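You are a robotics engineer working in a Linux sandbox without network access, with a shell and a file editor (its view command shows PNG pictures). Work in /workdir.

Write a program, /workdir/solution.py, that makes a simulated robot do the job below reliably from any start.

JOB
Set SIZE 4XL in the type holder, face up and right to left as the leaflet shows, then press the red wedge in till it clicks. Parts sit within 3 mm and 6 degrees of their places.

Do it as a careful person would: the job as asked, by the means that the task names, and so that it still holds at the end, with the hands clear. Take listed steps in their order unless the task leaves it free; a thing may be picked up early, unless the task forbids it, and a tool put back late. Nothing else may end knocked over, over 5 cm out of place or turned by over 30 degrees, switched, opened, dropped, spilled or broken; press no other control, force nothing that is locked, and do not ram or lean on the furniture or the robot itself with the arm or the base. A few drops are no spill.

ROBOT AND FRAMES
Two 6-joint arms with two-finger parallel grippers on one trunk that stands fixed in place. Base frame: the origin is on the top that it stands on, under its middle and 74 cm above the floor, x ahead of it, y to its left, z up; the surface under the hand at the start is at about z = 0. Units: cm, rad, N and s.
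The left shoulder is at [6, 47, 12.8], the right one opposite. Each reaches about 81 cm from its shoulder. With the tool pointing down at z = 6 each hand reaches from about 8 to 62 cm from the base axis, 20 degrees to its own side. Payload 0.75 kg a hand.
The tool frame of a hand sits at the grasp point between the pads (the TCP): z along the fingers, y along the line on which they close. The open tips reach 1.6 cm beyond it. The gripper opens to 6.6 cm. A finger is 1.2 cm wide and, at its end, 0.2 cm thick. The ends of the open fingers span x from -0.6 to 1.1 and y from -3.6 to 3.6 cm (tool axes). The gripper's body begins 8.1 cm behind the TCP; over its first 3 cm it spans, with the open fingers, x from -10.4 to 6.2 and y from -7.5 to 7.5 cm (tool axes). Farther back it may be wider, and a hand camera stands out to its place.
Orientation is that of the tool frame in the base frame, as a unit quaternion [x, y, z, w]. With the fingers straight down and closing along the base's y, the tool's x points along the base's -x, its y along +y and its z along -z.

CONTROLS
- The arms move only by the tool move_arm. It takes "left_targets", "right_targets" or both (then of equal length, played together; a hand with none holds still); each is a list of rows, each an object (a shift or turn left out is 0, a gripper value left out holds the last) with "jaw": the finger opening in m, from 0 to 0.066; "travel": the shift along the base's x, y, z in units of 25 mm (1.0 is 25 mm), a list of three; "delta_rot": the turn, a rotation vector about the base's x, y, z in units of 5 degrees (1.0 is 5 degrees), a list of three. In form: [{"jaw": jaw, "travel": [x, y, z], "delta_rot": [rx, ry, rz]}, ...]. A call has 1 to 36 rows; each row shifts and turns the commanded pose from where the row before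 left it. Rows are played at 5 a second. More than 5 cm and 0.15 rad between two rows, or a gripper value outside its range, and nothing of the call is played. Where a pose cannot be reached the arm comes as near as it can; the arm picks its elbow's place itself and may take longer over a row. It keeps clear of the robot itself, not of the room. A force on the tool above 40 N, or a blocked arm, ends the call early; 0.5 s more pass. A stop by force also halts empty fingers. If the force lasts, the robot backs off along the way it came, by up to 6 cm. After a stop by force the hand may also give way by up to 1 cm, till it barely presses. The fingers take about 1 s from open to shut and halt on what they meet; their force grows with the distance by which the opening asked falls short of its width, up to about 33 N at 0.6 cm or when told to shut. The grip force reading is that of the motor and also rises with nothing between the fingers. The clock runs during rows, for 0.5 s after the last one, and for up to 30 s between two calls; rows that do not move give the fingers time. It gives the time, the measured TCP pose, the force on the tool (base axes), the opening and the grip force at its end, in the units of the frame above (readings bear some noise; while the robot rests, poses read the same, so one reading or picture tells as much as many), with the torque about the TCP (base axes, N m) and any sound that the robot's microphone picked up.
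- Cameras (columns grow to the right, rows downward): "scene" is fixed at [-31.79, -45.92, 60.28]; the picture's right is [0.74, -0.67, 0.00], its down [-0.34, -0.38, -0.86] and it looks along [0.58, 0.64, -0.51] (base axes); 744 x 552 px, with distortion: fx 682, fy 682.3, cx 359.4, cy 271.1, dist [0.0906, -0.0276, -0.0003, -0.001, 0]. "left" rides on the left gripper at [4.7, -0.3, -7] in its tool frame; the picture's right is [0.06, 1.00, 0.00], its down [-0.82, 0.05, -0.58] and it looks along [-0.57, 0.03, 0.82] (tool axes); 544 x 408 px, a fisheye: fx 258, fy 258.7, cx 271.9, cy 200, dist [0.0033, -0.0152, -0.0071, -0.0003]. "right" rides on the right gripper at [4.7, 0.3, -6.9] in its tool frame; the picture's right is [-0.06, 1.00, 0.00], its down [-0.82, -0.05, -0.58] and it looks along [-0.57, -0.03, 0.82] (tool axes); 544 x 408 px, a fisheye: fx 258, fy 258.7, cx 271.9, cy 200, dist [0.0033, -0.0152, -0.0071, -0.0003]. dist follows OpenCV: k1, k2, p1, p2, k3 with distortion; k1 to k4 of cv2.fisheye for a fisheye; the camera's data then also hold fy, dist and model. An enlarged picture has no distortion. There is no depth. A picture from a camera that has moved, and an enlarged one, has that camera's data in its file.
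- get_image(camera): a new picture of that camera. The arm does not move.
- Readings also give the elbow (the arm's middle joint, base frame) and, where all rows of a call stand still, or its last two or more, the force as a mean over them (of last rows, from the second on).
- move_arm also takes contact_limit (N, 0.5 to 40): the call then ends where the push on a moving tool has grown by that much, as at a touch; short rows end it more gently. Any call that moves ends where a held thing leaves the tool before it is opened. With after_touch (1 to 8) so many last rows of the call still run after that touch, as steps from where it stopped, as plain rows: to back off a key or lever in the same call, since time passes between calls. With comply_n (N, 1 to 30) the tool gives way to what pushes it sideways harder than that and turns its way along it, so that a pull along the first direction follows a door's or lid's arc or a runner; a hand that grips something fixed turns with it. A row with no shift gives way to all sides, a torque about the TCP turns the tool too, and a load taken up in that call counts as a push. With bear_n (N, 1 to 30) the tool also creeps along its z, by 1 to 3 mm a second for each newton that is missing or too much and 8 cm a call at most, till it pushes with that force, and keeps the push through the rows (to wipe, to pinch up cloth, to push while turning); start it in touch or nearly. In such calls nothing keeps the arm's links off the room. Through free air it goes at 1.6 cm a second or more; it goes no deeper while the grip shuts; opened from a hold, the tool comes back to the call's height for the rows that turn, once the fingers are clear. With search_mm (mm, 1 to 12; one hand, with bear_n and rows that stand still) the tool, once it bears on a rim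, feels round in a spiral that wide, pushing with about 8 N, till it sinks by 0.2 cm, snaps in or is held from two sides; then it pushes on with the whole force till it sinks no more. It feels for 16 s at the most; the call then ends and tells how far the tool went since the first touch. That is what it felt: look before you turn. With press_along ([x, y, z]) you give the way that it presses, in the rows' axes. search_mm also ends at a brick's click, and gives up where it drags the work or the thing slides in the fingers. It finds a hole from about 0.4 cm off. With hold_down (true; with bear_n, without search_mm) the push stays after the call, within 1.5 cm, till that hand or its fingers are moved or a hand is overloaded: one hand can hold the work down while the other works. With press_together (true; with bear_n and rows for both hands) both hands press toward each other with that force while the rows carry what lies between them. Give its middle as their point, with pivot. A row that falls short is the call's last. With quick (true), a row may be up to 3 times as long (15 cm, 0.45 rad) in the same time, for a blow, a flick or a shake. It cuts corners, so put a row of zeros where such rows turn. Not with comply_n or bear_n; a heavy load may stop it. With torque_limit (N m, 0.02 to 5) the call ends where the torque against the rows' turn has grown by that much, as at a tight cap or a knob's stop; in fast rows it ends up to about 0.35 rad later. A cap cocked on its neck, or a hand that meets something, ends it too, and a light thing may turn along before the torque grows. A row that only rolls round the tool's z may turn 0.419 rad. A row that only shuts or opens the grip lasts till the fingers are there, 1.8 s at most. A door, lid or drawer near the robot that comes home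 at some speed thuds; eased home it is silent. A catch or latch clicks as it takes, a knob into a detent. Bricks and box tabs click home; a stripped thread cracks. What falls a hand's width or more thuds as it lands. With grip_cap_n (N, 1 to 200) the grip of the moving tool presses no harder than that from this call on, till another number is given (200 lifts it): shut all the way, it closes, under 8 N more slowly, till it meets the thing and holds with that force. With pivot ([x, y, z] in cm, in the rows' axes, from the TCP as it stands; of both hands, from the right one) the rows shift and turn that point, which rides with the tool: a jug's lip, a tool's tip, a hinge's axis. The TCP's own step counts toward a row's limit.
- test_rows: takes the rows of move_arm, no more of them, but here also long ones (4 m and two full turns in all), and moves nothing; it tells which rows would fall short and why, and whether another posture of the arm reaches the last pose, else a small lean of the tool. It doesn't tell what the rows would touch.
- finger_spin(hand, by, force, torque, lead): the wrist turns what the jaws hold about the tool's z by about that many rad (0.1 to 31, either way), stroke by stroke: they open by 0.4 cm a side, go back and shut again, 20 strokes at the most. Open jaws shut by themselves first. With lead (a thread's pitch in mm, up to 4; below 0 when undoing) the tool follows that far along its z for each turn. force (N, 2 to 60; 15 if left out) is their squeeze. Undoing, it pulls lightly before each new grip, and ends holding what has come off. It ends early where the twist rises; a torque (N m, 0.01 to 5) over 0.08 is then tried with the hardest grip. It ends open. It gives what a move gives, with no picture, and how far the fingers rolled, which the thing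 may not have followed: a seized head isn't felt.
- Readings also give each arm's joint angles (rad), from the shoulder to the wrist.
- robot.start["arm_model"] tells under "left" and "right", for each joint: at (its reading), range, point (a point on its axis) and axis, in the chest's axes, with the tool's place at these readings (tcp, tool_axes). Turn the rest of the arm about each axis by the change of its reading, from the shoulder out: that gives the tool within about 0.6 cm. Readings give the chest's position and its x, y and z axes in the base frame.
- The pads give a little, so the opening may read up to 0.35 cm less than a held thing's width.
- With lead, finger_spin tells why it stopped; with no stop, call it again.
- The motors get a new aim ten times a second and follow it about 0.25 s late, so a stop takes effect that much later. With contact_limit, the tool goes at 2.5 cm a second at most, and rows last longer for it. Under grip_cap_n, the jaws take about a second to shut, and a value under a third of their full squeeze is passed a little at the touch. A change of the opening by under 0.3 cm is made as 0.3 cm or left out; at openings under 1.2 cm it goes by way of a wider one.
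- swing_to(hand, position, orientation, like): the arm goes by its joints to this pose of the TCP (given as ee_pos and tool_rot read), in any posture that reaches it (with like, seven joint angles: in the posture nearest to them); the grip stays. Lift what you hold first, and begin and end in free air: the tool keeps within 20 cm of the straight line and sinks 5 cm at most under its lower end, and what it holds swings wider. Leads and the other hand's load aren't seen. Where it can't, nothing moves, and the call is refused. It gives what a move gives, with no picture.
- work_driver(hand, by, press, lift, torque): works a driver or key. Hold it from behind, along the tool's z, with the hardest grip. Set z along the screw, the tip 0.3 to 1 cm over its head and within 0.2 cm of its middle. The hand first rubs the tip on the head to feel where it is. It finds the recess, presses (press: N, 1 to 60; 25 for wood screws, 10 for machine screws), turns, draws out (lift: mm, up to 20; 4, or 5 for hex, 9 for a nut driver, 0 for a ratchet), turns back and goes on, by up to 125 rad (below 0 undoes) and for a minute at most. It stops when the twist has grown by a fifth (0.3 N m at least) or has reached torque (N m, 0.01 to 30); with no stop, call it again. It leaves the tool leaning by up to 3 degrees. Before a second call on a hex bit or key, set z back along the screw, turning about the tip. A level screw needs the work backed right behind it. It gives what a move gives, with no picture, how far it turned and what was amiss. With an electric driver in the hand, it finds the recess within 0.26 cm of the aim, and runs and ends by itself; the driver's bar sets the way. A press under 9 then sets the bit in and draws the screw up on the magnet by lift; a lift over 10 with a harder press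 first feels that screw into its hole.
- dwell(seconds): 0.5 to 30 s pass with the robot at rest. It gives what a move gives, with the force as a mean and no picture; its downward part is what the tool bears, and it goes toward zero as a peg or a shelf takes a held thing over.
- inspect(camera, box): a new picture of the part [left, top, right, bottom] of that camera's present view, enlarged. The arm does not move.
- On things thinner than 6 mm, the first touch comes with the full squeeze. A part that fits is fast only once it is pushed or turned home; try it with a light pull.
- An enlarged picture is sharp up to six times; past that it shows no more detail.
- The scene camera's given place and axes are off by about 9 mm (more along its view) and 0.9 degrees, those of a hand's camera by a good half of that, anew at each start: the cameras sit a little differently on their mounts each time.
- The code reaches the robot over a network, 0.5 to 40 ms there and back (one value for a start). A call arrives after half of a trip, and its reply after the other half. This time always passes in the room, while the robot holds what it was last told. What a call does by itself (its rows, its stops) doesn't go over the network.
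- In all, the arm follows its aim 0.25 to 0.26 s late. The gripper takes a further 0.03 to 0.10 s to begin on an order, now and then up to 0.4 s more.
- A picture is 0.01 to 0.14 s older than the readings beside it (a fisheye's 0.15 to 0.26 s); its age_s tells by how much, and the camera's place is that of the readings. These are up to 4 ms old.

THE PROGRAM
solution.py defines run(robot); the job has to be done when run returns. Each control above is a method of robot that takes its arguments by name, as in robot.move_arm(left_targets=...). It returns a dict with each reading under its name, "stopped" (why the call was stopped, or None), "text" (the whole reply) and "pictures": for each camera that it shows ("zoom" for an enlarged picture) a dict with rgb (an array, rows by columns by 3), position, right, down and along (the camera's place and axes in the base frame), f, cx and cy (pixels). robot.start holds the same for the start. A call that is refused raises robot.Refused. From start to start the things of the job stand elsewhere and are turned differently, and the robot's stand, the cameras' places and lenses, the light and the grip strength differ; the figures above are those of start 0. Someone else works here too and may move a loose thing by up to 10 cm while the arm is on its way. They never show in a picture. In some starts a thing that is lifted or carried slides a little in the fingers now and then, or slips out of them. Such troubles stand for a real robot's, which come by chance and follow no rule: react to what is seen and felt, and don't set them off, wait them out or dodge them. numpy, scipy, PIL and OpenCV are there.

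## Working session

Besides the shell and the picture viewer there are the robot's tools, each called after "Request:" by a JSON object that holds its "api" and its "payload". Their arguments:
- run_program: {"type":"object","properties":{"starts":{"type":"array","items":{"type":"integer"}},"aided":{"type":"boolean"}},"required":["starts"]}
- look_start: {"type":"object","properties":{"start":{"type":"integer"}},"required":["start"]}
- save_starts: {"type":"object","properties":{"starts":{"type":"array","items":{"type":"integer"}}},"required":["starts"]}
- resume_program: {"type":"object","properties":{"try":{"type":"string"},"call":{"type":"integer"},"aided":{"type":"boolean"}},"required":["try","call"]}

Start 0 reads:
clock: 0.0
left_ee_pos: [30.82, 28.27, 25.88]
left_tool_rot: [0.0, 1.0, 0.004, -0.005]
left_force: [-0.6, -0.4, 0.3]
left_wrist_torque: [0.02, 0.01, 0.0]
left_width: 6.59
left_gripper_force: 0.1
left_joint angles: [0.648, -0.147, 0.0, 1.635, 0.0, 1.669, 0.644]
left_elbow: [7.21, 46.1, 43.39]
right_ee_pos: [28.73, -2.53, 22.97]
right_tool_rot: [-0.003, 1.0, -0.008, -0.004]
right_force: [0.5, 0.5, -0.1]
right_wrist_torque: [0.02, 0.0, -0.03]
right_width: 6.59
right_gripper_force: 0.1
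right_joint angles: [1.098, 0.583, 0.0, 0.705, 0.002, 1.871, 1.093]
right_elbow: [15.77, -27.91, 34.59]
chest position: [0.0, 0.0, 12.8]
chest axes: [[1.0, 0.0004, 0.0], [-0.0004, 1.0, 0.0], [0.0, 0.0, 1.0]]
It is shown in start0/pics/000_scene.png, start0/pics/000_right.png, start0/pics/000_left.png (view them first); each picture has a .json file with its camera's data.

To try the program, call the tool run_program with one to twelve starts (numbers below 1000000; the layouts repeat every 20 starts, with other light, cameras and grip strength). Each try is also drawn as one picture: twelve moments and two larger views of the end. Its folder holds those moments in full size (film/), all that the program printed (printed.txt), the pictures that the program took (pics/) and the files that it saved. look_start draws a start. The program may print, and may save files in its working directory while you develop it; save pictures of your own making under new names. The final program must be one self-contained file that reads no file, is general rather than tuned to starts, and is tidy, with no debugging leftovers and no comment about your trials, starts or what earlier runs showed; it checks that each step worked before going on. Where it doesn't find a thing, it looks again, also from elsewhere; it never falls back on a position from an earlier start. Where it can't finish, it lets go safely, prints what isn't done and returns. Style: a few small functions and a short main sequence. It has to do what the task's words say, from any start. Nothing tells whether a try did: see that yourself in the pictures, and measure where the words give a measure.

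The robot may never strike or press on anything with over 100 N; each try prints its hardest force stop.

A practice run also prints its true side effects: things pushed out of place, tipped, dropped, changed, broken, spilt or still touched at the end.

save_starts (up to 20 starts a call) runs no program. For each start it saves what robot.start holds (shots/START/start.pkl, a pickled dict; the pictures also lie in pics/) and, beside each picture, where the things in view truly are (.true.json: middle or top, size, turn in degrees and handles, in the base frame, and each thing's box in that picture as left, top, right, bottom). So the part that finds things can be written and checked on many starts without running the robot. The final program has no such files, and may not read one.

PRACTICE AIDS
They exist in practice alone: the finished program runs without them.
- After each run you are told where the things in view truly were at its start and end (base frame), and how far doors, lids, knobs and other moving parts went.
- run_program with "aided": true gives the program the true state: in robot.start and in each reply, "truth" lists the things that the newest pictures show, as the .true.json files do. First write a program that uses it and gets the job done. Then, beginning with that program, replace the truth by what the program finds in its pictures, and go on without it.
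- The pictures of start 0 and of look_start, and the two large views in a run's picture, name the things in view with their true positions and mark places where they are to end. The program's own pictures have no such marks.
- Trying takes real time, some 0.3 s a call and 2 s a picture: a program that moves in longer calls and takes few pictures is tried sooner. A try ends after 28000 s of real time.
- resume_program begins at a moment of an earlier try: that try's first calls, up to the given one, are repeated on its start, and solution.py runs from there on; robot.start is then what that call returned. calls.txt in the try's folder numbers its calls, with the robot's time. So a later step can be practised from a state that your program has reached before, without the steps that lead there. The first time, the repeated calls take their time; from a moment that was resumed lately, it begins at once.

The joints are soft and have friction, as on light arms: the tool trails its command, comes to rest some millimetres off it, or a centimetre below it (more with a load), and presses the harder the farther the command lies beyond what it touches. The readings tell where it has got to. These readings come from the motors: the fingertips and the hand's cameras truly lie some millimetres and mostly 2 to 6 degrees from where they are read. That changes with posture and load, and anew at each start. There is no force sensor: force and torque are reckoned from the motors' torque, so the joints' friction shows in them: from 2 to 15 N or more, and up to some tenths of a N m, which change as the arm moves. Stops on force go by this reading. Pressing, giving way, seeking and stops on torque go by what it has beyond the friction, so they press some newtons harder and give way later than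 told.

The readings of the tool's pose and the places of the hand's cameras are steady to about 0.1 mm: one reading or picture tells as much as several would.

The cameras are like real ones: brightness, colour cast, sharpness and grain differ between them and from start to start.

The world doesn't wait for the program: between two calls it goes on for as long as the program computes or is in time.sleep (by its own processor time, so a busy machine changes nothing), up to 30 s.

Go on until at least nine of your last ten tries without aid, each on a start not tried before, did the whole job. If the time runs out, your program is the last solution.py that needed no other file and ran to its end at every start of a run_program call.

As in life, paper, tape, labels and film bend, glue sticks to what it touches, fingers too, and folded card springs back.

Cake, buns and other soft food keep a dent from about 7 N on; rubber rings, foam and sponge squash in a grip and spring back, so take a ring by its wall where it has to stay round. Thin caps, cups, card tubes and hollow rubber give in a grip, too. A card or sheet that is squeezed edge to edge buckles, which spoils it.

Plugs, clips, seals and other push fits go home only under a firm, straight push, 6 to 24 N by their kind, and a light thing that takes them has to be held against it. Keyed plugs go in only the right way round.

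```bash
cd /workdir; ls -laR . | head -50; for f in start0/pics/*.json; do echo $f; cat $f; echo; done; nproc; python3 -V; pip list 2>/dev/null
```

```text
.:
total 16
drwxr-xr-x  4 agent agent 4096 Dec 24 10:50 .
drwxr-xr-x 22 root  root  4096 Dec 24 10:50 ..
drwxr-xr-x  2 agent agent 4096 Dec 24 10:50 pics
drwxr-xr-x  3 agent agent 4096 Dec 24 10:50 start0

./pics:
total 8
drwxr-xr-x 2 agent agent 4096 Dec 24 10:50 .
drwxr-xr-x 4 agent agent 4096 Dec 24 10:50 ..

./start0:
total 12
drwxr-xr-x 3 agent agent 4096 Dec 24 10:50 .
drwxr-xr-x 4 agent agent 4096 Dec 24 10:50 ..
drwxr-xr-x 2 agent agent 4096 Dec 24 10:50 pics

./start0/pics:
total 1164
drwxr-xr-x 2 agent agent   4096 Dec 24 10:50 .
drwxr-xr-x 3 agent agent   4096 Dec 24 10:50 ..
-rw-r--r-- 1 agent agent    272 Jan  1  1970 000_left.json
-rw-r--r-- 1 agent agent 293882 Jan  1  1970 000_left.png
-rw-r--r-- 1 agent agent    274 Jan  1  1970 000_right.json
-rw-r--r-- 1 agent agent 309837 Jan  1  1970 000_right.png
-rw-r--r-- 1 agent agent    275 Jan  1  1970 000_scene.json
-rw-r--r-- 1 agent agent 561662 Jan  1  1970 000_scene.png
start0/pics/000_left.json
{"position": [26.11, 27.98, 32.9], "right": [-0.0577, 0.9983, 0.0098], "down": [0.8216, 0.0419, 0.5685], "along": [0.5671, 0.0408, -0.8226], "f": 258.0, "cx": 271.9, "cy": 200.0, "fy": 258.7, "dist": [0.0033, -0.0152, -0.0071, -0.0003], "model": "fisheye", "age_s": 0.211}
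start0/pics/000_right.json
{"position": [24.14, -2.26, 29.87], "right": [0.0548, 0.9984, -0.015], "down": [0.8207, -0.0364, 0.5702], "along": [0.5688, -0.0435, -0.8214], "f": 258.0, "cx": 271.9, "cy": 200.0, "fy": 258.7, "dist": [0.0033, -0.0152, -0.0071, -0.0003], "model": "fisheye", "age_s": 0.231}
start0/pics/000_scene.json
{"position": [-31.79, -45.92, 60.28], "right": [0.7411, -0.6714, 0.0], "down": [-0.3398, -0.375, -0.8625], "along": [0.5791, 0.6392, -0.5061], "f": 682.0, "cx": 359.4, "cy": 271.1, "fy": 682.3, "dist": [0.0906, -0.0276, -0.0003, -0.001, 0], "model": "radial", "age_s": 0.075}
2
Python 3.13.15
```

View /workdir/start0/pics/000_scene.png

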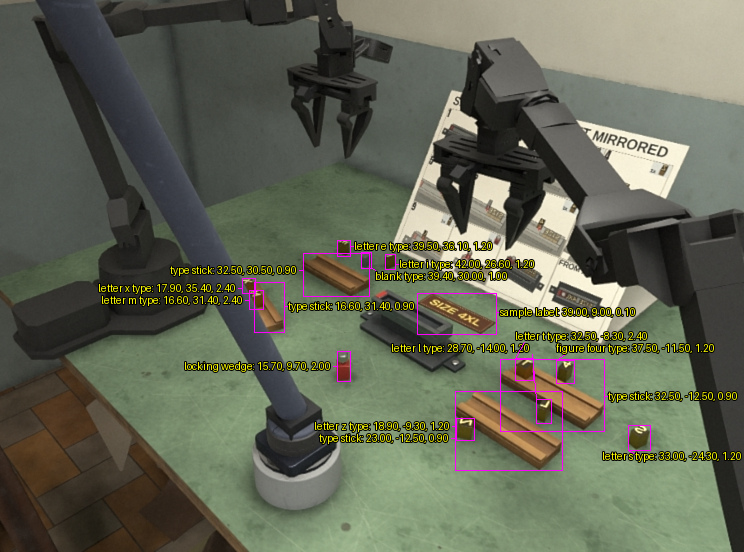

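View /workdir/start0/pics/000_right.png

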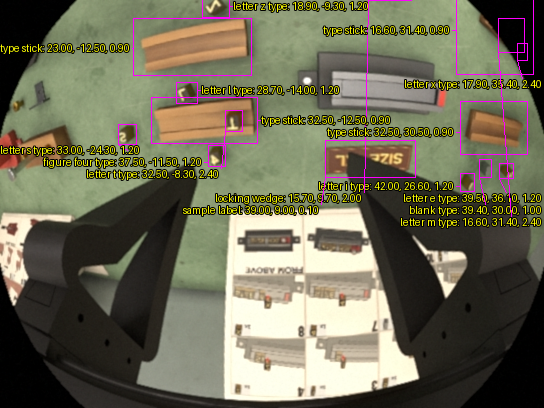

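View /workdir/start0/pics/000_left.png

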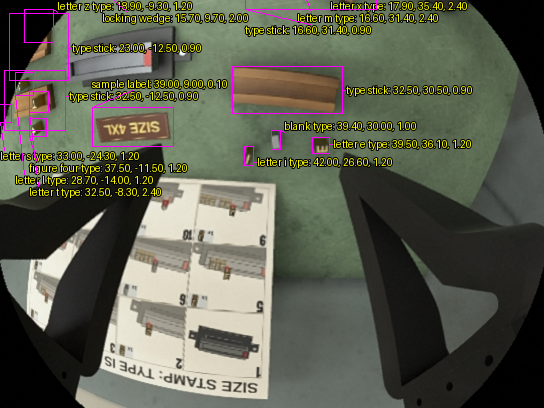

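Request:
{"api": "save_starts", "payload": {"starts": [0,1,2,3,4,5,6,7,8,9,10,11,12,13,14,15,16,17,18,19]}}

```text
shots/0: start.pkl, pics/000_scene.true.json, pics/000_right.true.json, pics/000_left.true.json
shots/1: start.pkl, pics/000_scene.true.json, pics/000_right.true.json, pics/000_left.true.json
shots/2: start.pkl, pics/000_scene.true.json, pics/000_right.true.json, pics/000_left.true.json
shots/3: start.pkl, pics/000_scene.true.json, pics/000_right.true.json, pics/000_left.true.json
shots/4: start.pkl, pics/000_scene.true.json, pics/000_right.true.json, pics/000_left.true.json
shots/5: start.pkl, pics/000_scene.true.json, pics/000_right.true.json, pics/000_left.true.json
shots/6: start.pkl, pics/000_scene.true.json, pics/000_right.true.json, pics/000_left.true.json
shots/7: start.pkl, pics/000_scene.true.json, pics/000_right.true.json, pics/000_left.true.json
shots/8: start.pkl, pics/000_scene.true.json, pics/000_right.true.json, pics/000_left.true.json
shots/9: start.pkl, pics/000_scene.true.json, pics/000_right.true.json, pics/000_left.true.json
shots/10: start.pkl, pics/000_scene.true.json, pics/000_right.true.json, pics/000_left.true.json
shots/11: start.pkl, pics/000_scene.true.json, pics/000_right.true.json, pics/000_left.true.json
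shots/12: start.pkl, pics/000_scene.true.json, pics/000_right.true.json, pics/000_left.true.json
shots/13: start.pkl, pics/000_scene.true.json, pics/000_right.true.json, pics/000_left.true.json
shots/14: start.pkl, pics/000_scene.true.json, pics/000_right.true.json, pics/000_left.true.json
shots/15: start.pkl, pics/000_scene.true.json, pics/000_right.true.json, pics/000_left.true.json
shots/16: start.pkl, pics/000_scene.true.json, pics/000_right.true.json, pics/000_left.true.json
shots/17: start.pkl, pics/000_scene.true.json, pics/000_right.true.json, pics/000_left.true.json
shots/18: start.pkl, pics/000_scene.true.json, pics/000_right.true.json, pics/000_left.true.json
shots/19: start.pkl, pics/000_scene.true.json, pics/000_right.true.json, pics/000_left.true.json
```

Request:
{"api": "look_start", "payload": {"start": 1}}

```text
clock: 0.0
left_ee_pos: [34.81, 5.96, 22.95]
left_tool_rot: [0.002, 1.0, 0.007, -0.004]
left_force: [0.7, -0.9, 0.7]
left_wrist_torque: [0.0, -0.02, -0.01]
left_width: 6.6
left_gripper_force: 0.1
left_joint angles: [0.96, 0.595, 0.0, 0.682, 0.0, 1.88, 0.955]
left_elbow: [18.5, 29.2, 34.31]
right_ee_pos: [29.95, -18.62, 25.64]
right_tool_rot: [-0.003, 1.0, -0.003, -0.005]
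right_force: [0.7, 0.2, -0.7]
right_wrist_torque: [0.03, -0.02, -0.02]
right_width: 6.6
right_gripper_force: 0.1
right_joint angles: [0.867, 0.052, 0.0, 1.412, 0.003, 1.689, 0.862]
right_elbow: [10.91, -41.2, 42.4]
chest position: [0.01, -0.0, 12.79]
chest axes: [[1.0, 0.0004, 0.0], [-0.0004, 1.0, 0.0], [0.0, 0.0, 1.0]]
pictures: runs/002_start1/pics/000_scene.png, runs/002_start1/pics/000_right.png, runs/002_start1/pics/000_left.png
```

```bash
cd /workdir; ls shots/0 shots/0/pics; python3 -c "
import json
for c in ['scene','right','left']:
    print(c)
    d=json.load(open(f'shots/0/pics/000_{c}.true.json'))
    if isinstance(d,dict):
        for k,v in d.items():
            if isinstance(v,list):
                for x in v: print(' ',x)
            else: print(k,v)
    else:
        for x in d: print(' ',x)
import pickle
s=pickle.load(open('shots/0/start.pkl','rb'))
for k,v in s.items():
    if k!='pictures': print(k,':',v)
print({k:(v if k!='rgb' else v.shape) for k,v in s['pictures']['left'].items()})
import cv2,scipy,numpy;print(cv2.__version__,scipy.__version__,numpy.__version__)
"; free -g; df -h .
```

```text
shots/0:
pics
start.pkl

shots/0/pics:
000_left.json
000_left.png
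000_left.true.json
000_right.json
000_right.png
000_right.true.json
000_scene.json
000_scene.png
000_scene.true.json
scene
time_s 0.0
  {'name': 'letter s type', 'centre': [33.0, -24.3, 1.2], 'size': [1.2, 1.8, 2.3], 'yaw': -104.0, 'tilt': 0, 'foot_top_z': [0.0, 2.3], 'box': [628, 425, 650, 450]}
  {'name': 'letter i type', 'centre': [42.0, 26.6, 1.2], 'size': [0.8, 1.8, 2.3], 'yaw': -101.0, 'tilt': 0, 'foot_top_z': [0.0, 2.3], 'box': [385, 254, 395, 269]}
  {'name': 'letter z type', 'centre': [18.9, -9.3, 1.2], 'size': [1.2, 1.8, 2.3], 'yaw': 29.0, 'tilt': 0, 'foot_top_z': [0.0, 2.3], 'box': [456, 418, 474, 440]}
  {'name': 'letter e type', 'centre': [39.5, 36.1, 1.2], 'size': [1.1, 1.8, 2.3], 'yaw': 9.0, 'tilt': 0, 'foot_top_z': [0.0, 2.3], 'box': [337, 240, 350, 256]}
  {'name': 'blank type', 'centre': [39.4, 30.0, 1.0], 'size': [1.0, 1.8, 2.0], 'yaw': 103.0, 'tilt': 0, 'foot_top_z': [0.0, 2.0], 'box': [361, 252, 371, 268]}
  {'name': 'figure four type', 'centre': [37.5, -11.5, 1.2], 'size': [1.3, 1.8, 2.3], 'yaw': 95.0, 'tilt': 0, 'foot_top_z': [0.0, 2.3], 'box': [556, 360, 574, 383]}
  {'name': 'letter x type', 'centre': [17.9, 35.4, 2.4], 'size': [1.4, 1.8, 2.3], 'yaw': -108.0, 'tilt': 0, 'foot_top_z': [1.2, 3.5], 'box': [242, 278, 255, 293]}
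  {'name': 'letter l type', 'centre': [28.7, -14.0, 1.2], 'size': [1.1, 1.8, 2.3], 'yaw': -75.0, 'tilt': 0, 'foot_top_z': [0.0, 2.3], 'box': [536, 399, 551, 423]}
  {'name': 'locking wedge', 'centre': [15.7, 9.7, 2.0], 'size': [1.8, 1.8, 4.0], 'yaw': -42.0, 'tilt': 0, 'foot_top_z': [0.0, 4.1], 'box': [337, 351, 350, 381]}
  {'name': 'letter t type', 'centre': [32.5, -8.3, 2.4], 'size': [1.4, 1.8, 2.3], 'yaw': -90.0, 'tilt': 0, 'foot_top_z': [1.2, 3.5], 'box': [515, 358, 533, 380]}
  {'name': 'type stick', 'centre': [32.5, -12.5, 0.9], 'size': [12.6, 4.4, 1.7], 'yaw': -90.0, 'tilt': 0, 'foot_top_z': [0.0, 1.7], 'box': [500, 359, 604, 431]}
  {'name': 'type stick', 'centre': [23.0, -12.5, 0.9], 'size': [12.6, 4.4, 1.7], 'yaw': -90.0, 'tilt': 0, 'foot_top_z': [0.0, 1.7], 'box': [455, 391, 562, 470]}
  {'name': 'type stick', 'centre': [32.5, 30.5, 0.9], 'size': [12.6, 4.4, 1.7], 'yaw': -90.0, 'tilt': 0, 'foot_top_z': [0.0, 1.7], 'box': [303, 253, 369, 296]}
  {'name': 'sample label', 'centre': [39.0, 9.0, 0.1], 'size': [12.5, 4.0, 0.2], 'yaw': -87.0, 'tilt': 0, 'foot_top_z': [0.0, 0.2], 'box': [417, 293, 496, 334]}
  {'name': 'letter m type', 'centre': [16.6, 31.4, 2.4], 'size': [1.6, 1.8, 2.3], 'yaw': -108.0, 'tilt': 0, 'foot_top_z': [1.2, 3.5], 'box': [249, 290, 263, 309]}
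  {'name': 'type stick', 'centre': [16.6, 31.4, 0.9], 'size': [12.6, 4.4, 1.7], 'yaw': -108.0, 'tilt': 0, 'foot_top_z': [0.0, 1.7], 'box': [254, 282, 284, 332]}
right
time_s 0.0
  {'name': 'letter s type', 'centre': [33.0, -24.3, 1.2], 'size': [1.2, 1.8, 2.3], 'yaw': -104.0, 'tilt': 0, 'foot_top_z': [0.0, 2.3], 'box': [118, 124, 136, 144]}
  {'name': 'letter i type', 'centre': [42.0, 26.6, 1.2], 'size': [0.8, 1.8, 2.3], 'yaw': -101.0, 'tilt': 0, 'foot_top_z': [0.0, 2.3], 'box': [460, 173, 474, 191]}
  {'name': 'letter z type', 'centre': [18.9, -9.3, 1.2], 'size': [1.2, 1.8, 2.3], 'yaw': 29.0, 'tilt': 0, 'foot_top_z': [0.0, 2.3], 'box': [202, -3, 229, 17]}
  {'name': 'letter e type', 'centre': [39.5, 36.1, 1.2], 'size': [1.1, 1.8, 2.3], 'yaw': 9.0, 'tilt': 0, 'foot_top_z': [0.0, 2.3], 'box': [499, 163, 513, 178]}
  {'name': 'blank type', 'centre': [39.4, 30.0, 1.0], 'size': [1.0, 1.8, 2.0], 'yaw': 103.0, 'tilt': 0, 'foot_top_z': [0.0, 2.0], 'box': [479, 159, 491, 177]}
  {'name': 'figure four type', 'centre': [37.5, -11.5, 1.2], 'size': [1.3, 1.8, 2.3], 'yaw': 95.0, 'tilt': 0, 'foot_top_z': [0.0, 2.3], 'box': [208, 145, 225, 166]}
  {'name': 'letter x type', 'centre': [17.9, 35.4, 2.4], 'size': [1.4, 1.8, 2.3], 'yaw': -108.0, 'tilt': 0, 'foot_top_z': [1.2, 3.5], 'box': [517, 43, 527, 60]}
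  {'name': 'letter l type', 'centre': [28.7, -14.0, 1.2], 'size': [1.1, 1.8, 2.3], 'yaw': -75.0, 'tilt': 0, 'foot_top_z': [0.0, 2.3], 'box': [176, 82, 197, 103]}
  {'name': 'locking wedge', 'centre': [15.7, 9.7, 2.0], 'size': [1.8, 1.8, 4.0], 'yaw': -42.0, 'tilt': 0, 'foot_top_z': [0.0, 4.1], 'box': [368, -34, 411, 0]}
  {'name': 'letter t type', 'centre': [32.5, -8.3, 2.4], 'size': [1.4, 1.8, 2.3], 'yaw': -90.0, 'tilt': 0, 'foot_top_z': [1.2, 3.5], 'box': [225, 110, 242, 131]}
  {'name': 'type stick', 'centre': [32.5, -12.5, 0.9], 'size': [12.6, 4.4, 1.7], 'yaw': -90.0, 'tilt': 0, 'foot_top_z': [0.0, 1.7], 'box': [151, 97, 257, 143]}
  {'name': 'type stick', 'centre': [23.0, -12.5, 0.9], 'size': [12.6, 4.4, 1.7], 'yaw': -90.0, 'tilt': 0, 'foot_top_z': [0.0, 1.7], 'box': [133, 18, 251, 75]}
  {'name': 'type stick', 'centre': [32.5, 30.5, 0.9], 'size': [12.6, 4.4, 1.7], 'yaw': -90.0, 'tilt': 0, 'foot_top_z': [0.0, 1.7], 'box': [460, 101, 527, 154]}
  {'name': 'sample label', 'centre': [39.0, 9.0, 0.1], 'size': [12.5, 4.0, 0.2], 'yaw': -87.0, 'tilt': 0, 'foot_top_z': [0.0, 0.2], 'box': [325, 140, 415, 177]}
  {'name': 'letter m type', 'centre': [16.6, 31.4, 2.4], 'size': [1.6, 1.8, 2.3], 'yaw': -108.0, 'tilt': 0, 'foot_top_z': [1.2, 3.5], 'box': [498, 18, 524, 52]}
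  {'name': 'type stick', 'centre': [16.6, 31.4, 0.9], 'size': [12.6, 4.4, 1.7], 'yaw': -108.0, 'tilt': 0, 'foot_top_z': [0.0, 1.7], 'box': [456, -19, 533, 74]}
left
time_s 0.0
  {'name': 'letter s type', 'centre': [33.0, -24.3, 1.2], 'size': [1.2, 1.8, 2.3], 'yaw': -104.0, 'tilt': 0, 'foot_top_z': [0.0, 2.3], 'box': [-2, 104, 11, 122]}
  {'name': 'letter i type', 'centre': [42.0, 26.6, 1.2], 'size': [0.8, 1.8, 2.3], 'yaw': -101.0, 'tilt': 0, 'foot_top_z': [0.0, 2.3], 'box': [244, 146, 253, 165]}
  {'name': 'letter z type', 'centre': [18.9, -9.3, 1.2], 'size': [1.2, 1.8, 2.3], 'yaw': 29.0, 'tilt': 0, 'foot_top_z': [0.0, 2.3], 'box': [24, 9, 53, 42]}
  {'name': 'letter e type', 'centre': [39.5, 36.1, 1.2], 'size': [1.1, 1.8, 2.3], 'yaw': 9.0, 'tilt': 0, 'foot_top_z': [0.0, 2.3], 'box': [312, 137, 329, 153]}
  {'name': 'blank type', 'centre': [39.4, 30.0, 1.0], 'size': [1.0, 1.8, 2.0], 'yaw': 103.0, 'tilt': 0, 'foot_top_z': [0.0, 2.0], 'box': [271, 130, 280, 149]}
  {'name': 'figure four type', 'centre': [37.5, -11.5, 1.2], 'size': [1.3, 1.8, 2.3], 'yaw': 95.0, 'tilt': 0, 'foot_top_z': [0.0, 2.3], 'box': [29, 118, 46, 136]}
  {'name': 'letter x type', 'centre': [17.9, 35.4, 2.4], 'size': [1.4, 1.8, 2.3], 'yaw': -108.0, 'tilt': 0, 'foot_top_z': [1.2, 3.5], 'box': [330, -33, 361, -8]}
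  {'name': 'letter l type', 'centre': [28.7, -14.0, 1.2], 'size': [1.1, 1.8, 2.3], 'yaw': -75.0, 'tilt': 0, 'foot_top_z': [0.0, 2.3], 'box': [15, 72, 33, 95]}
  {'name': 'locking wedge', 'centre': [15.7, 9.7, 2.0], 'size': [1.8, 1.8, 4.0], 'yaw': -42.0, 'tilt': 0, 'foot_top_z': [0.0, 4.1], 'box': [102, -50, 153, -11]}
  {'name': 'letter t type', 'centre': [32.5, -8.3, 2.4], 'size': [1.4, 1.8, 2.3], 'yaw': -90.0, 'tilt': 0, 'foot_top_z': [1.2, 3.5], 'box': [29, 91, 48, 112]}
  {'name': 'type stick', 'centre': [32.5, -12.5, 0.9], 'size': [12.6, 4.4, 1.7], 'yaw': -90.0, 'tilt': 0, 'foot_top_z': [0.0, 1.7], 'box': [4, 70, 65, 130]}
  {'name': 'type stick', 'centre': [23.0, -12.5, 0.9], 'size': [12.6, 4.4, 1.7], 'yaw': -90.0, 'tilt': 0, 'foot_top_z': [0.0, 1.7], 'box': [9, 13, 68, 80]}
  {'name': 'type stick', 'centre': [32.5, 30.5, 0.9], 'size': [12.6, 4.4, 1.7], 'yaw': -90.0, 'tilt': 0, 'foot_top_z': [0.0, 1.7], 'box': [232, 66, 342, 113]}
  {'name': 'sample label', 'centre': [39.0, 9.0, 0.1], 'size': [12.5, 4.0, 0.2], 'yaw': -87.0, 'tilt': 0, 'foot_top_z': [0.0, 0.2], 'box': [92, 107, 173, 146]}
  {'name': 'letter m type', 'centre': [16.6, 31.4, 2.4], 'size': [1.6, 1.8, 2.3], 'yaw': -108.0, 'tilt': 0, 'foot_top_z': [1.2, 3.5], 'box': [297, -48, 325, -25]}
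  {'name': 'type stick', 'centre': [16.6, 31.4, 0.9], 'size': [12.6, 4.4, 1.7], 'yaw': -108.0, 'tilt': 0, 'foot_top_z': [0.0, 1.7], 'box': [245, -66, 376, 9]}
stopped : None
text : clock: 0.0
left_ee_pos: [30.82, 28.27, 25.88]
left_tool_rot: [0.0, 1.0, 0.004, -0.005]
left_force: [-0.6, -0.4, 0.3]
left_wrist_torque: [0.02, 0.01, 0.0]
left_width: 6.59
left_gripper_force: 0.1
left_joint angles: [0.648, -0.147, 0.0, 1.635, 0.0, 1.669, 0.644]
left_elbow: [7.21, 46.1, 43.39]
right_ee_pos: [28.73, -2.53, 22.97]
right_tool_rot: [-0.003, 1.0, -0.008, -0.004]
right_force: [0.5, 0.5, -0.1]
right_wrist_torque: [0.02, 0.0, -0.03]
right_width: 6.59
right_gripper_force: 0.1
right_joint angles: [1.098, 0.583, 0.0, 0.705, 0.002, 1.871, 1.093]
right_elbow: [15.77, -27.91, 34.59]
chest position: [0.0, 0.0, 12.8]
chest axes: [[1.0, 0.0004, 0.0], [-0.0004, 1.0, 0.0], [0.0, 0.0, 1.0]]
clock : 0.0
left_ee_pos : [30.82, 28.27, 25.88]
left_tool_rot : [0.0, 1.0, 0.004, -0.005]
left_force : [-0.6, -0.4, 0.3]
left_wrist_torque : [0.02, 0.01, 0.0]
left_width : 6.59
left_gripper_force : 0.1
left_joint angles : [0.648, -0.147, 0.0, 1.635, 0.0, 1.669, 0.644]
left_elbow : [7.21, 46.1, 43.39]
right_ee_pos : [28.73, -2.53, 22.97]
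right_tool_rot : [-0.003, 1.0, -0.008, -0.004]
right_force : [0.5, 0.5, -0.1]
right_wrist_torque : [0.02, 0.0, -0.03]
right_width : 6.59
right_gripper_force : 0.1
right_joint angles : [1.098, 0.583, 0.0, 0.705, 0.002, 1.871, 1.093]
right_elbow : [15.77, -27.91, 34.59]
chest position : [0.0, 0.0, 12.8]
chest axes : [[1.0, 0.0004, 0.0], [-0.0004, 1.0, 0.0], [0.0, 0.0, 1.0]]
arm_model : {'left': {'at': [0.64682, -0.14731, 0.0, 1.63468, 0.00017, 1.66784, 0.64472], 'range': [[-3.05433, 3.05433], [-1.81514, 1.22173], [0.0, 0.0], [0.03491, 3.10669], [-3.05433, 3.05433], [-1.8326, 2.19911], [-3.05433, 3.05433]], 'point': [[6.0, 47.0, -4.8], [6.0, 47.0, 0.0], [6.0, 47.0, 0.0], [7.19, 46.1, 30.55], [23.09, 34.09, 32.22], [31.04, 28.09, 33.05], [30.93, 28.17, 22.58]], 'axis': [[0.0, 0.0, -1.0], [0.6026, 0.798, 0.0], [0.0, 0.0, 0.0], [0.6026, 0.798, 0.0], [-0.7952, 0.6005, -0.0834], [0.6026, 0.798, -0.0001], [0.0108, -0.0081, 0.9999]], 'slides': [False, False, False, False, False, False, False], 'tcp': [30.83, 28.25, 13.08], 'tool_axes': [[-0.9999, 0.0012, 0.0101], [0.0012, 1.0, 0.008], [-0.0101, 0.0081, -0.9999]]}, 'right': {'at': [1.09816, 0.58311, 0.0, 0.70494, 0.00105, 1.87169, 1.09205], 'range': [[-3.05433, 3.05433], [-1.81514, 1.22173], [0.0, 0.0], [0.03491, 3.10669], [-3.05433, 3.05433], [-1.8326, 2.19911], [-3.05433, 3.05433]], 'point': [[6.0, -47.0, -4.8], [6.0, -47.0, 0.0], [6.0, -47.0, 0.0], [15.78, -27.87, 21.77], [24.53, -10.76, 27.35], [28.9, -2.21, 30.14], [28.8, -2.38, 19.66]], 'axis': [[0.0, 0.0, 1.0], [-0.8904, 0.4552, 0.0], [0.0, 0.0, 0.0], [-0.8904, 0.4552, 0.0], [0.4371, 0.855, 0.279], [-0.8905, 0.4549, 0.001], [-0.0092, -0.0157, -0.9998]], 'slides': [False, False, False, False, False, False, False], 'tcp': [28.72, -2.53, 10.16], 'tool_axes': [[-0.9999, -0.0056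, 0.0085], [-0.0057, 0.9999, -0.0157], [-0.0084, -0.0157, -0.9998]]}}
{'position': array([26.11, 27.98, 32.9 ]), 'right': array([-0.0577,  0.9983,  0.0098]), 'down': array([0.8216, 0.0419, 0.5685]), 'along': array([ 0.5671,  0.0408, -0.8226]), 'f': 258.0, 'cx': 271.9, 'cy': 200.0, 'fy': 258.7, 'dist': array([ 0.0033, -0.0152, -0.0071, -0.0003]), 'model': 'fisheye', 'age_s': 0.211, 'rgb': (408, 544, 3)}
4.12.0 1.16.1 2.3.5
               total        used        free      shared  buff/cache   available
Mem:               3           0           3           0           0           3
Swap:              0           0           0
Filesystem      Size  Used Avail Use% Mounted on
/dev/vda        252G  1.4G   80G   2% /
```

View /workdir/runs/002_start1/pics/000_scene.png

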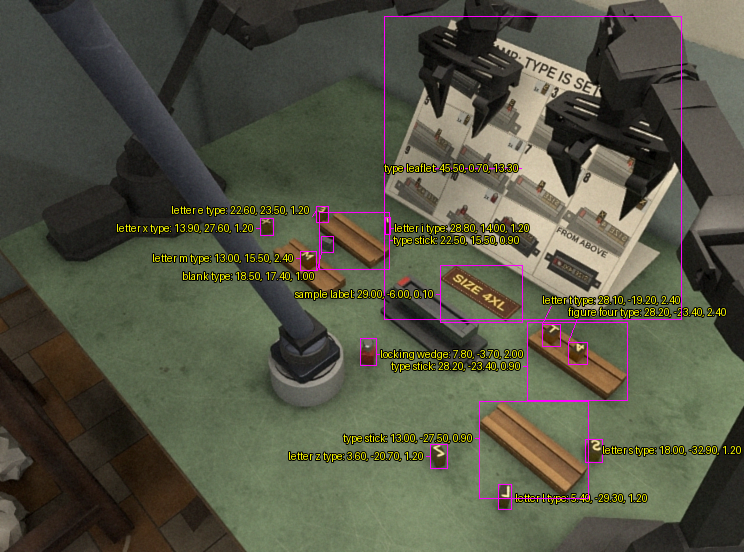

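```bash
cd /workdir; mkdir -p dev; cat > dev/tab.py <<'E'
import json,pickle,numpy as np,cv2
for s in range(20):
    T={}
    for c in ['scene','right','left']:
        d=json.load(open(f'shots/{s}/pics/000_{c}.true.json'))
        for k,v in d.items():
            if isinstance(v,list):
                for x in v:
                    T[(x['name'],tuple(x.get('centre',x.get('top',[0]))))]=x
    st=pickle.load(open(f'shots/{s}/start.pkl','rb'))
    print('== start',s,st['left_ee_pos'],st['right_ee_pos'],st['pictures']['scene']['position'])
    for k in sorted(T):
        x=T[k]
        print('   ',x['name'][:16].ljust(16),x.get('centre'),x['size'] if 'type' not in x['name'][-4:] else '',x['yaw'],{a:b for a,b in x.items() if a not in('name','centre','size','yaw','box','tilt','foot_top_z')} or '', x['tilt'] or '')
E
python3 dev/tab.py > dev/tab.txt; head -120 dev/tab.txt; grep -c . dev/tab.txt; cut -c5-20 dev/tab.txt | sort | uniq -c | sort -rn | head -20
python3 -c "
import pickle,numpy as np,cv2
ims=[pickle.load(open(f'shots/{s}/start.pkl','rb'))['pictures']['scene']['rgb'] for s in range(20)]
for k in range(0,20,6):
    sub=[cv2.resize(i,(744,552)) for i in ims[k:k+6]]
    while len(sub)<6: sub.append(sub[0]*0)
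    cv2.imwrite(f'dev/m{k}.png',np.vstack([np.hstack(sub[:3]),np.hstack(sub[3:])])[:,:,::-1])
"
```

```text
== start 0 [30.82, 28.27, 25.88] [28.73, -2.53, 22.97] [-31.79 -45.92  60.28]
    blank type       [39.4, 30.0, 1.0]  103.0  
    figure four type [37.5, -11.5, 1.2]  95.0  
    letter e type    [39.5, 36.1, 1.2]  9.0  
    letter i type    [42.0, 26.6, 1.2]  -101.0  
    letter l type    [28.7, -14.0, 1.2]  -75.0  
    letter m type    [16.6, 31.4, 2.4]  -108.0  
    letter s type    [33.0, -24.3, 1.2]  -104.0  
    letter t type    [32.5, -8.3, 2.4]  -90.0  
    letter x type    [17.9, 35.4, 2.4]  -108.0  
    letter z type    [18.9, -9.3, 1.2]  29.0  
    locking wedge    [15.7, 9.7, 2.0] [1.8, 1.8, 4.0] -42.0  
    sample label     [39.0, 9.0, 0.1] [12.5, 4.0, 0.2] -87.0  
    type stick       [16.6, 31.4, 0.9] [12.6, 4.4, 1.7] -108.0  
    type stick       [23.0, -12.5, 0.9] [12.6, 4.4, 1.7] -90.0  
    type stick       [32.5, -12.5, 0.9] [12.6, 4.4, 1.7] -90.0  
    type stick       [32.5, 30.5, 0.9] [12.6, 4.4, 1.7] -90.0  
== start 1 [34.81, 5.96, 22.95] [29.95, -18.62, 25.64] [-31.1  -46.71  75.78]
    blank type       [18.5, 17.4, 1.0]  16.0  
    figure four type [28.2, -23.4, 2.4]  90.0  
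    letter e type    [22.6, 23.5, 1.2]  -67.0  
    letter i type    [28.8, 14.0, 1.2]  142.0  
    letter l type    [5.4, -29.3, 1.2]  -53.0  
    letter m type    [13.0, 15.5, 2.4]  -90.0  
    letter s type    [18.0, -32.9, 1.2]  132.0  
    letter t type    [28.1, -19.2, 2.4]  -90.0  
    letter x type    [13.9, 27.6, 1.2]  -120.0  
    letter z type    [3.6, -20.7, 1.2]  158.0  
    locking wedge    [7.8, -3.7, 2.0] [1.8, 1.8, 4.0] 37.0  
    sample label     [29.0, -6.0, 0.1] [12.5, 4.0, 0.2] -87.0  
    type leaflet     [45.5, 0.7, 13.3] [42.0, 19.3, 26.5] -88.0  
    type stick       [13.0, -27.5, 0.9] [12.6, 4.4, 1.7] -90.0  
    type stick       [22.5, 15.5, 0.9] [12.6, 4.4, 1.7] -90.0  
    type stick       [28.2, -23.4, 0.9] [12.6, 4.4, 1.7] -90.0  
== start 2 [31.58, 15.87, 27.85] [32.33, -14.18, 27.41] [ 5.87 78.7  33.25]
    blank type       [33.0, 18.1, 1.0]  -20.0  
    figure four type [40.8, -26.5, 2.4]  -35.0  
    letter e type    [34.7, 29.2, 1.2]  -167.0  
    letter i type    [40.0, 11.4, 1.2]  -140.0  
    letter l type    [18.6, -19.9, 1.2]  -176.0  
    letter m type    [28.0, 20.5, 2.4]  -90.0  
    letter s type    [30.4, -32.7, 1.2]  -57.0  
    letter t type    [42.8, -20.1, 2.4]  -108.0  
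    letter x type    [24.0, 25.9, 1.2]  -164.0  
    letter z type    [29.3, -11.1, 1.2]  -76.0  
    locking wedge    [17.7, 6.4, 2.0] [1.8, 1.8, 4.0] 16.0  
    sample label     [44.0, -1.0, 0.1] [12.5, 4.0, 0.2] -87.0  
    type stick       [28.0, 20.5, 0.9] [12.6, 4.4, 1.7] -90.0  
    type stick       [28.7, -19.0, 0.9] [12.6, 4.4, 1.7] -112.0  
    type stick       [37.5, 20.5, 0.9] [12.6, 4.4, 1.7] -90.0  
    type stick       [41.5, -24.1, 0.9] [12.6, 4.4, 1.7] -108.0  
== start 3 [35.26, 22.28, 23.17] [34.05, -9.31, 22.98] [-36.87  43.63  64.59]
    blank type       [29.9, 24.7, 2.2]  -96.0  
    figure four type [39.7, -16.8, 1.2]  156.0  
    letter e type    [30.4, 28.9, 2.4]  84.0  
    letter i type    [36.4, 22.6, 1.2]  161.0  
    letter l type    [26.8, -20.6, 1.2]  -165.0  
    letter m type    [23.0, 25.5, 2.4]  -90.0  
    letter s type    [39.7, -28.3, 1.2]  43.0  
    letter t type    [32.5, -13.3, 2.4]  -90.0  
    letter x type    [14.7, 28.3, 1.2]  -141.0  
    letter z type    [27.5, -10.2, 1.2]  -64.0  
    locking wedge    [15.5, 2.4, 2.0] [1.8, 1.8, 4.0] -144.0  
    sample label     [39.0, 4.0, 0.1] [12.5, 4.0, 0.2] -87.0  
    type stick       [23.0, -17.5, 0.9] [12.6, 4.4, 1.7] -90.0  
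    type stick       [23.0, 25.5, 0.9] [12.6, 4.4, 1.7] -90.0  
    type stick       [29.9, 24.7, 0.9] [12.6, 4.4, 1.7] -96.0  
    type stick       [32.5, -17.5, 0.9] [12.6, 4.4, 1.7] -90.0  
== start 4 [34.26, 23.89, 23.18] [28.61, -4.04, 27.04] [-14.76  -0.34 134.12]
    blank type       [28.9, 25.7, 1.0]  144.0  
    figure four type [31.5, -20.3, 2.4]  97.0  
    letter e type    [38.3, 30.2, 1.2]  -28.0  
    letter i type    [28.8, 21.1, 1.2]  46.0  
    letter l type    [18.2, -25.1, 1.2]  20.0  
    letter m type    [14.2, 27.0, 2.4]  -119.0  
    letter s type    [25.7, -27.8, 1.2]  9.0  
    letter t type    [31.0, -16.2, 2.4]  -83.0  
    letter x type    [16.2, 30.7, 2.4]  -119.0  
    letter z type    [13.3, -15.4, 1.2]  -40.0  
    locking wedge    [12.3, 16.1, 2.0] [1.8, 1.8, 4.0] -89.0  
    sample label     [39.0, 4.0, 0.1] [12.5, 4.0, 0.2] -87.0  
    type leaflet     [54.0, 6.6, 13.3] [42.0, 19.3, 26.5] -87.0  
    type stick       [14.2, 27.0, 0.9] [12.6, 4.4, 1.7] -119.0  
    type stick       [23.0, -17.5, 0.9] [12.6, 4.4, 1.7] -90.0  
    type stick       [32.5, 25.5, 0.9] [12.6, 4.4, 1.7] -90.0  
== start 5 [33.72, 10.33, 23.03] [32.3, -14.14, 25.47] [-33.16 -62.46  61.11]
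    blank type       [30.2, 18.1, 0.5]  -159.0  90
    figure four type [35.0, -29.2, 1.2]  -108.0  
    letter e type    [33.0, 22.1, 1.2]  122.0  
    letter i type    [30.4, 6.4, 1.2]  95.0  
    letter l type    [22.9, -27.2, 1.2]  -156.0  
    letter m type    [18.0, 15.5, 2.4]  -90.0  
    letter s type    [37.0, -34.2, 1.2]  -56.0  
    letter t type    [27.5, -23.3, 2.4]  -90.0  
    letter x type    [21.8, 26.5, 1.2]  43.0  
    letter z type    [15.3, -12.0, 1.2]  -131.0  
    locking wedge    [20.8, 2.6, 2.0] [1.8, 1.8, 4.0] 81.0  
    sample label     [34.0, -6.0, 0.1] [12.5, 4.0, 0.2] -87.0  
    type leaflet     [48.3, 4.6, 13.3] [42.0, 19.3, 26.5] -92.0  
    type stick       [18.0, 15.5, 0.9] [12.6, 4.4, 1.7] -90.0  
    type stick       [25.9, 15.6, 0.9] [12.6, 4.4, 1.7] -73.0  
    type stick       [27.5, -27.5, 0.9] [12.6, 4.4, 1.7] -90.0  
== start 6 [32.6, 13.48, 25.28] [32.43, -13.85, 27.49] [-25.06 -61.01  51.42]
    blank type       [42.0, 19.1, 1.0]  178.0  
    figure four type [46.6, -22.8, 1.2]  83.0  
    letter e type    [41.2, 25.6, 1.2]  16.0  
    letter i type    [40.7, 8.3, 1.2]  -126.0  
    letter l type    [31.9, -27.9, 1.2]  -65.0  
    letter m type    [28.0, 20.5, 2.4]  -90.0  
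    letter s type    [41.6, -34.1, 1.2]  -4.0  
    letter t type    [37.5, -18.3, 2.4]  -90.0  
    letter x type    [31.9, 28.5, 1.2]  107.0  
    letter z type    [28.0, -13.9, 1.2]  15.0  
    locking wedge    [16.4, 6.8, 2.0] [1.8, 1.8, 4.0] -14.0  
    sample label     [44.0, -1.0, 0.1] [12.5, 4.0, 0.2] -87.0  
    type stick       [28.0, -22.5, 0.9] [12.6, 4.4, 1.7] -90.0  
    type stick       [28.0, 20.5, 0.9] [12.6, 4.4, 1.7] -90.0  
    type stick       [37.5, -22.5, 0.9] [12.6, 4.4, 1.7] -90.0  
    type stick       [37.5, 20.5, 0.9] [12.6, 4.4, 1.7] -90.0  
== start 7 [37.19, 37.81, 23.22] [39.54, -47.06, 20.33] [-17.91 -52.15  89.07]
340
     66 type stick      
     20 locking wedge   
     20 letter z type   
     20 letter x type   
     20 letter s type   
     20 letter i type   
     20 letter e type   
     20 figure four type
     20 blank type      
     19 sample label    
     19 letter t type   
     19 letter l type   
     18 letter m type   
     13 type leaflet    
      1 thumb nut       
      1 tart 9 [33.55, 1
      1 tart 8 [31.44, 2
      1 tart 7 [37.19, 3
      1 tart 6 [32.6, 13
      1 tart 5 [33.72, 1
```

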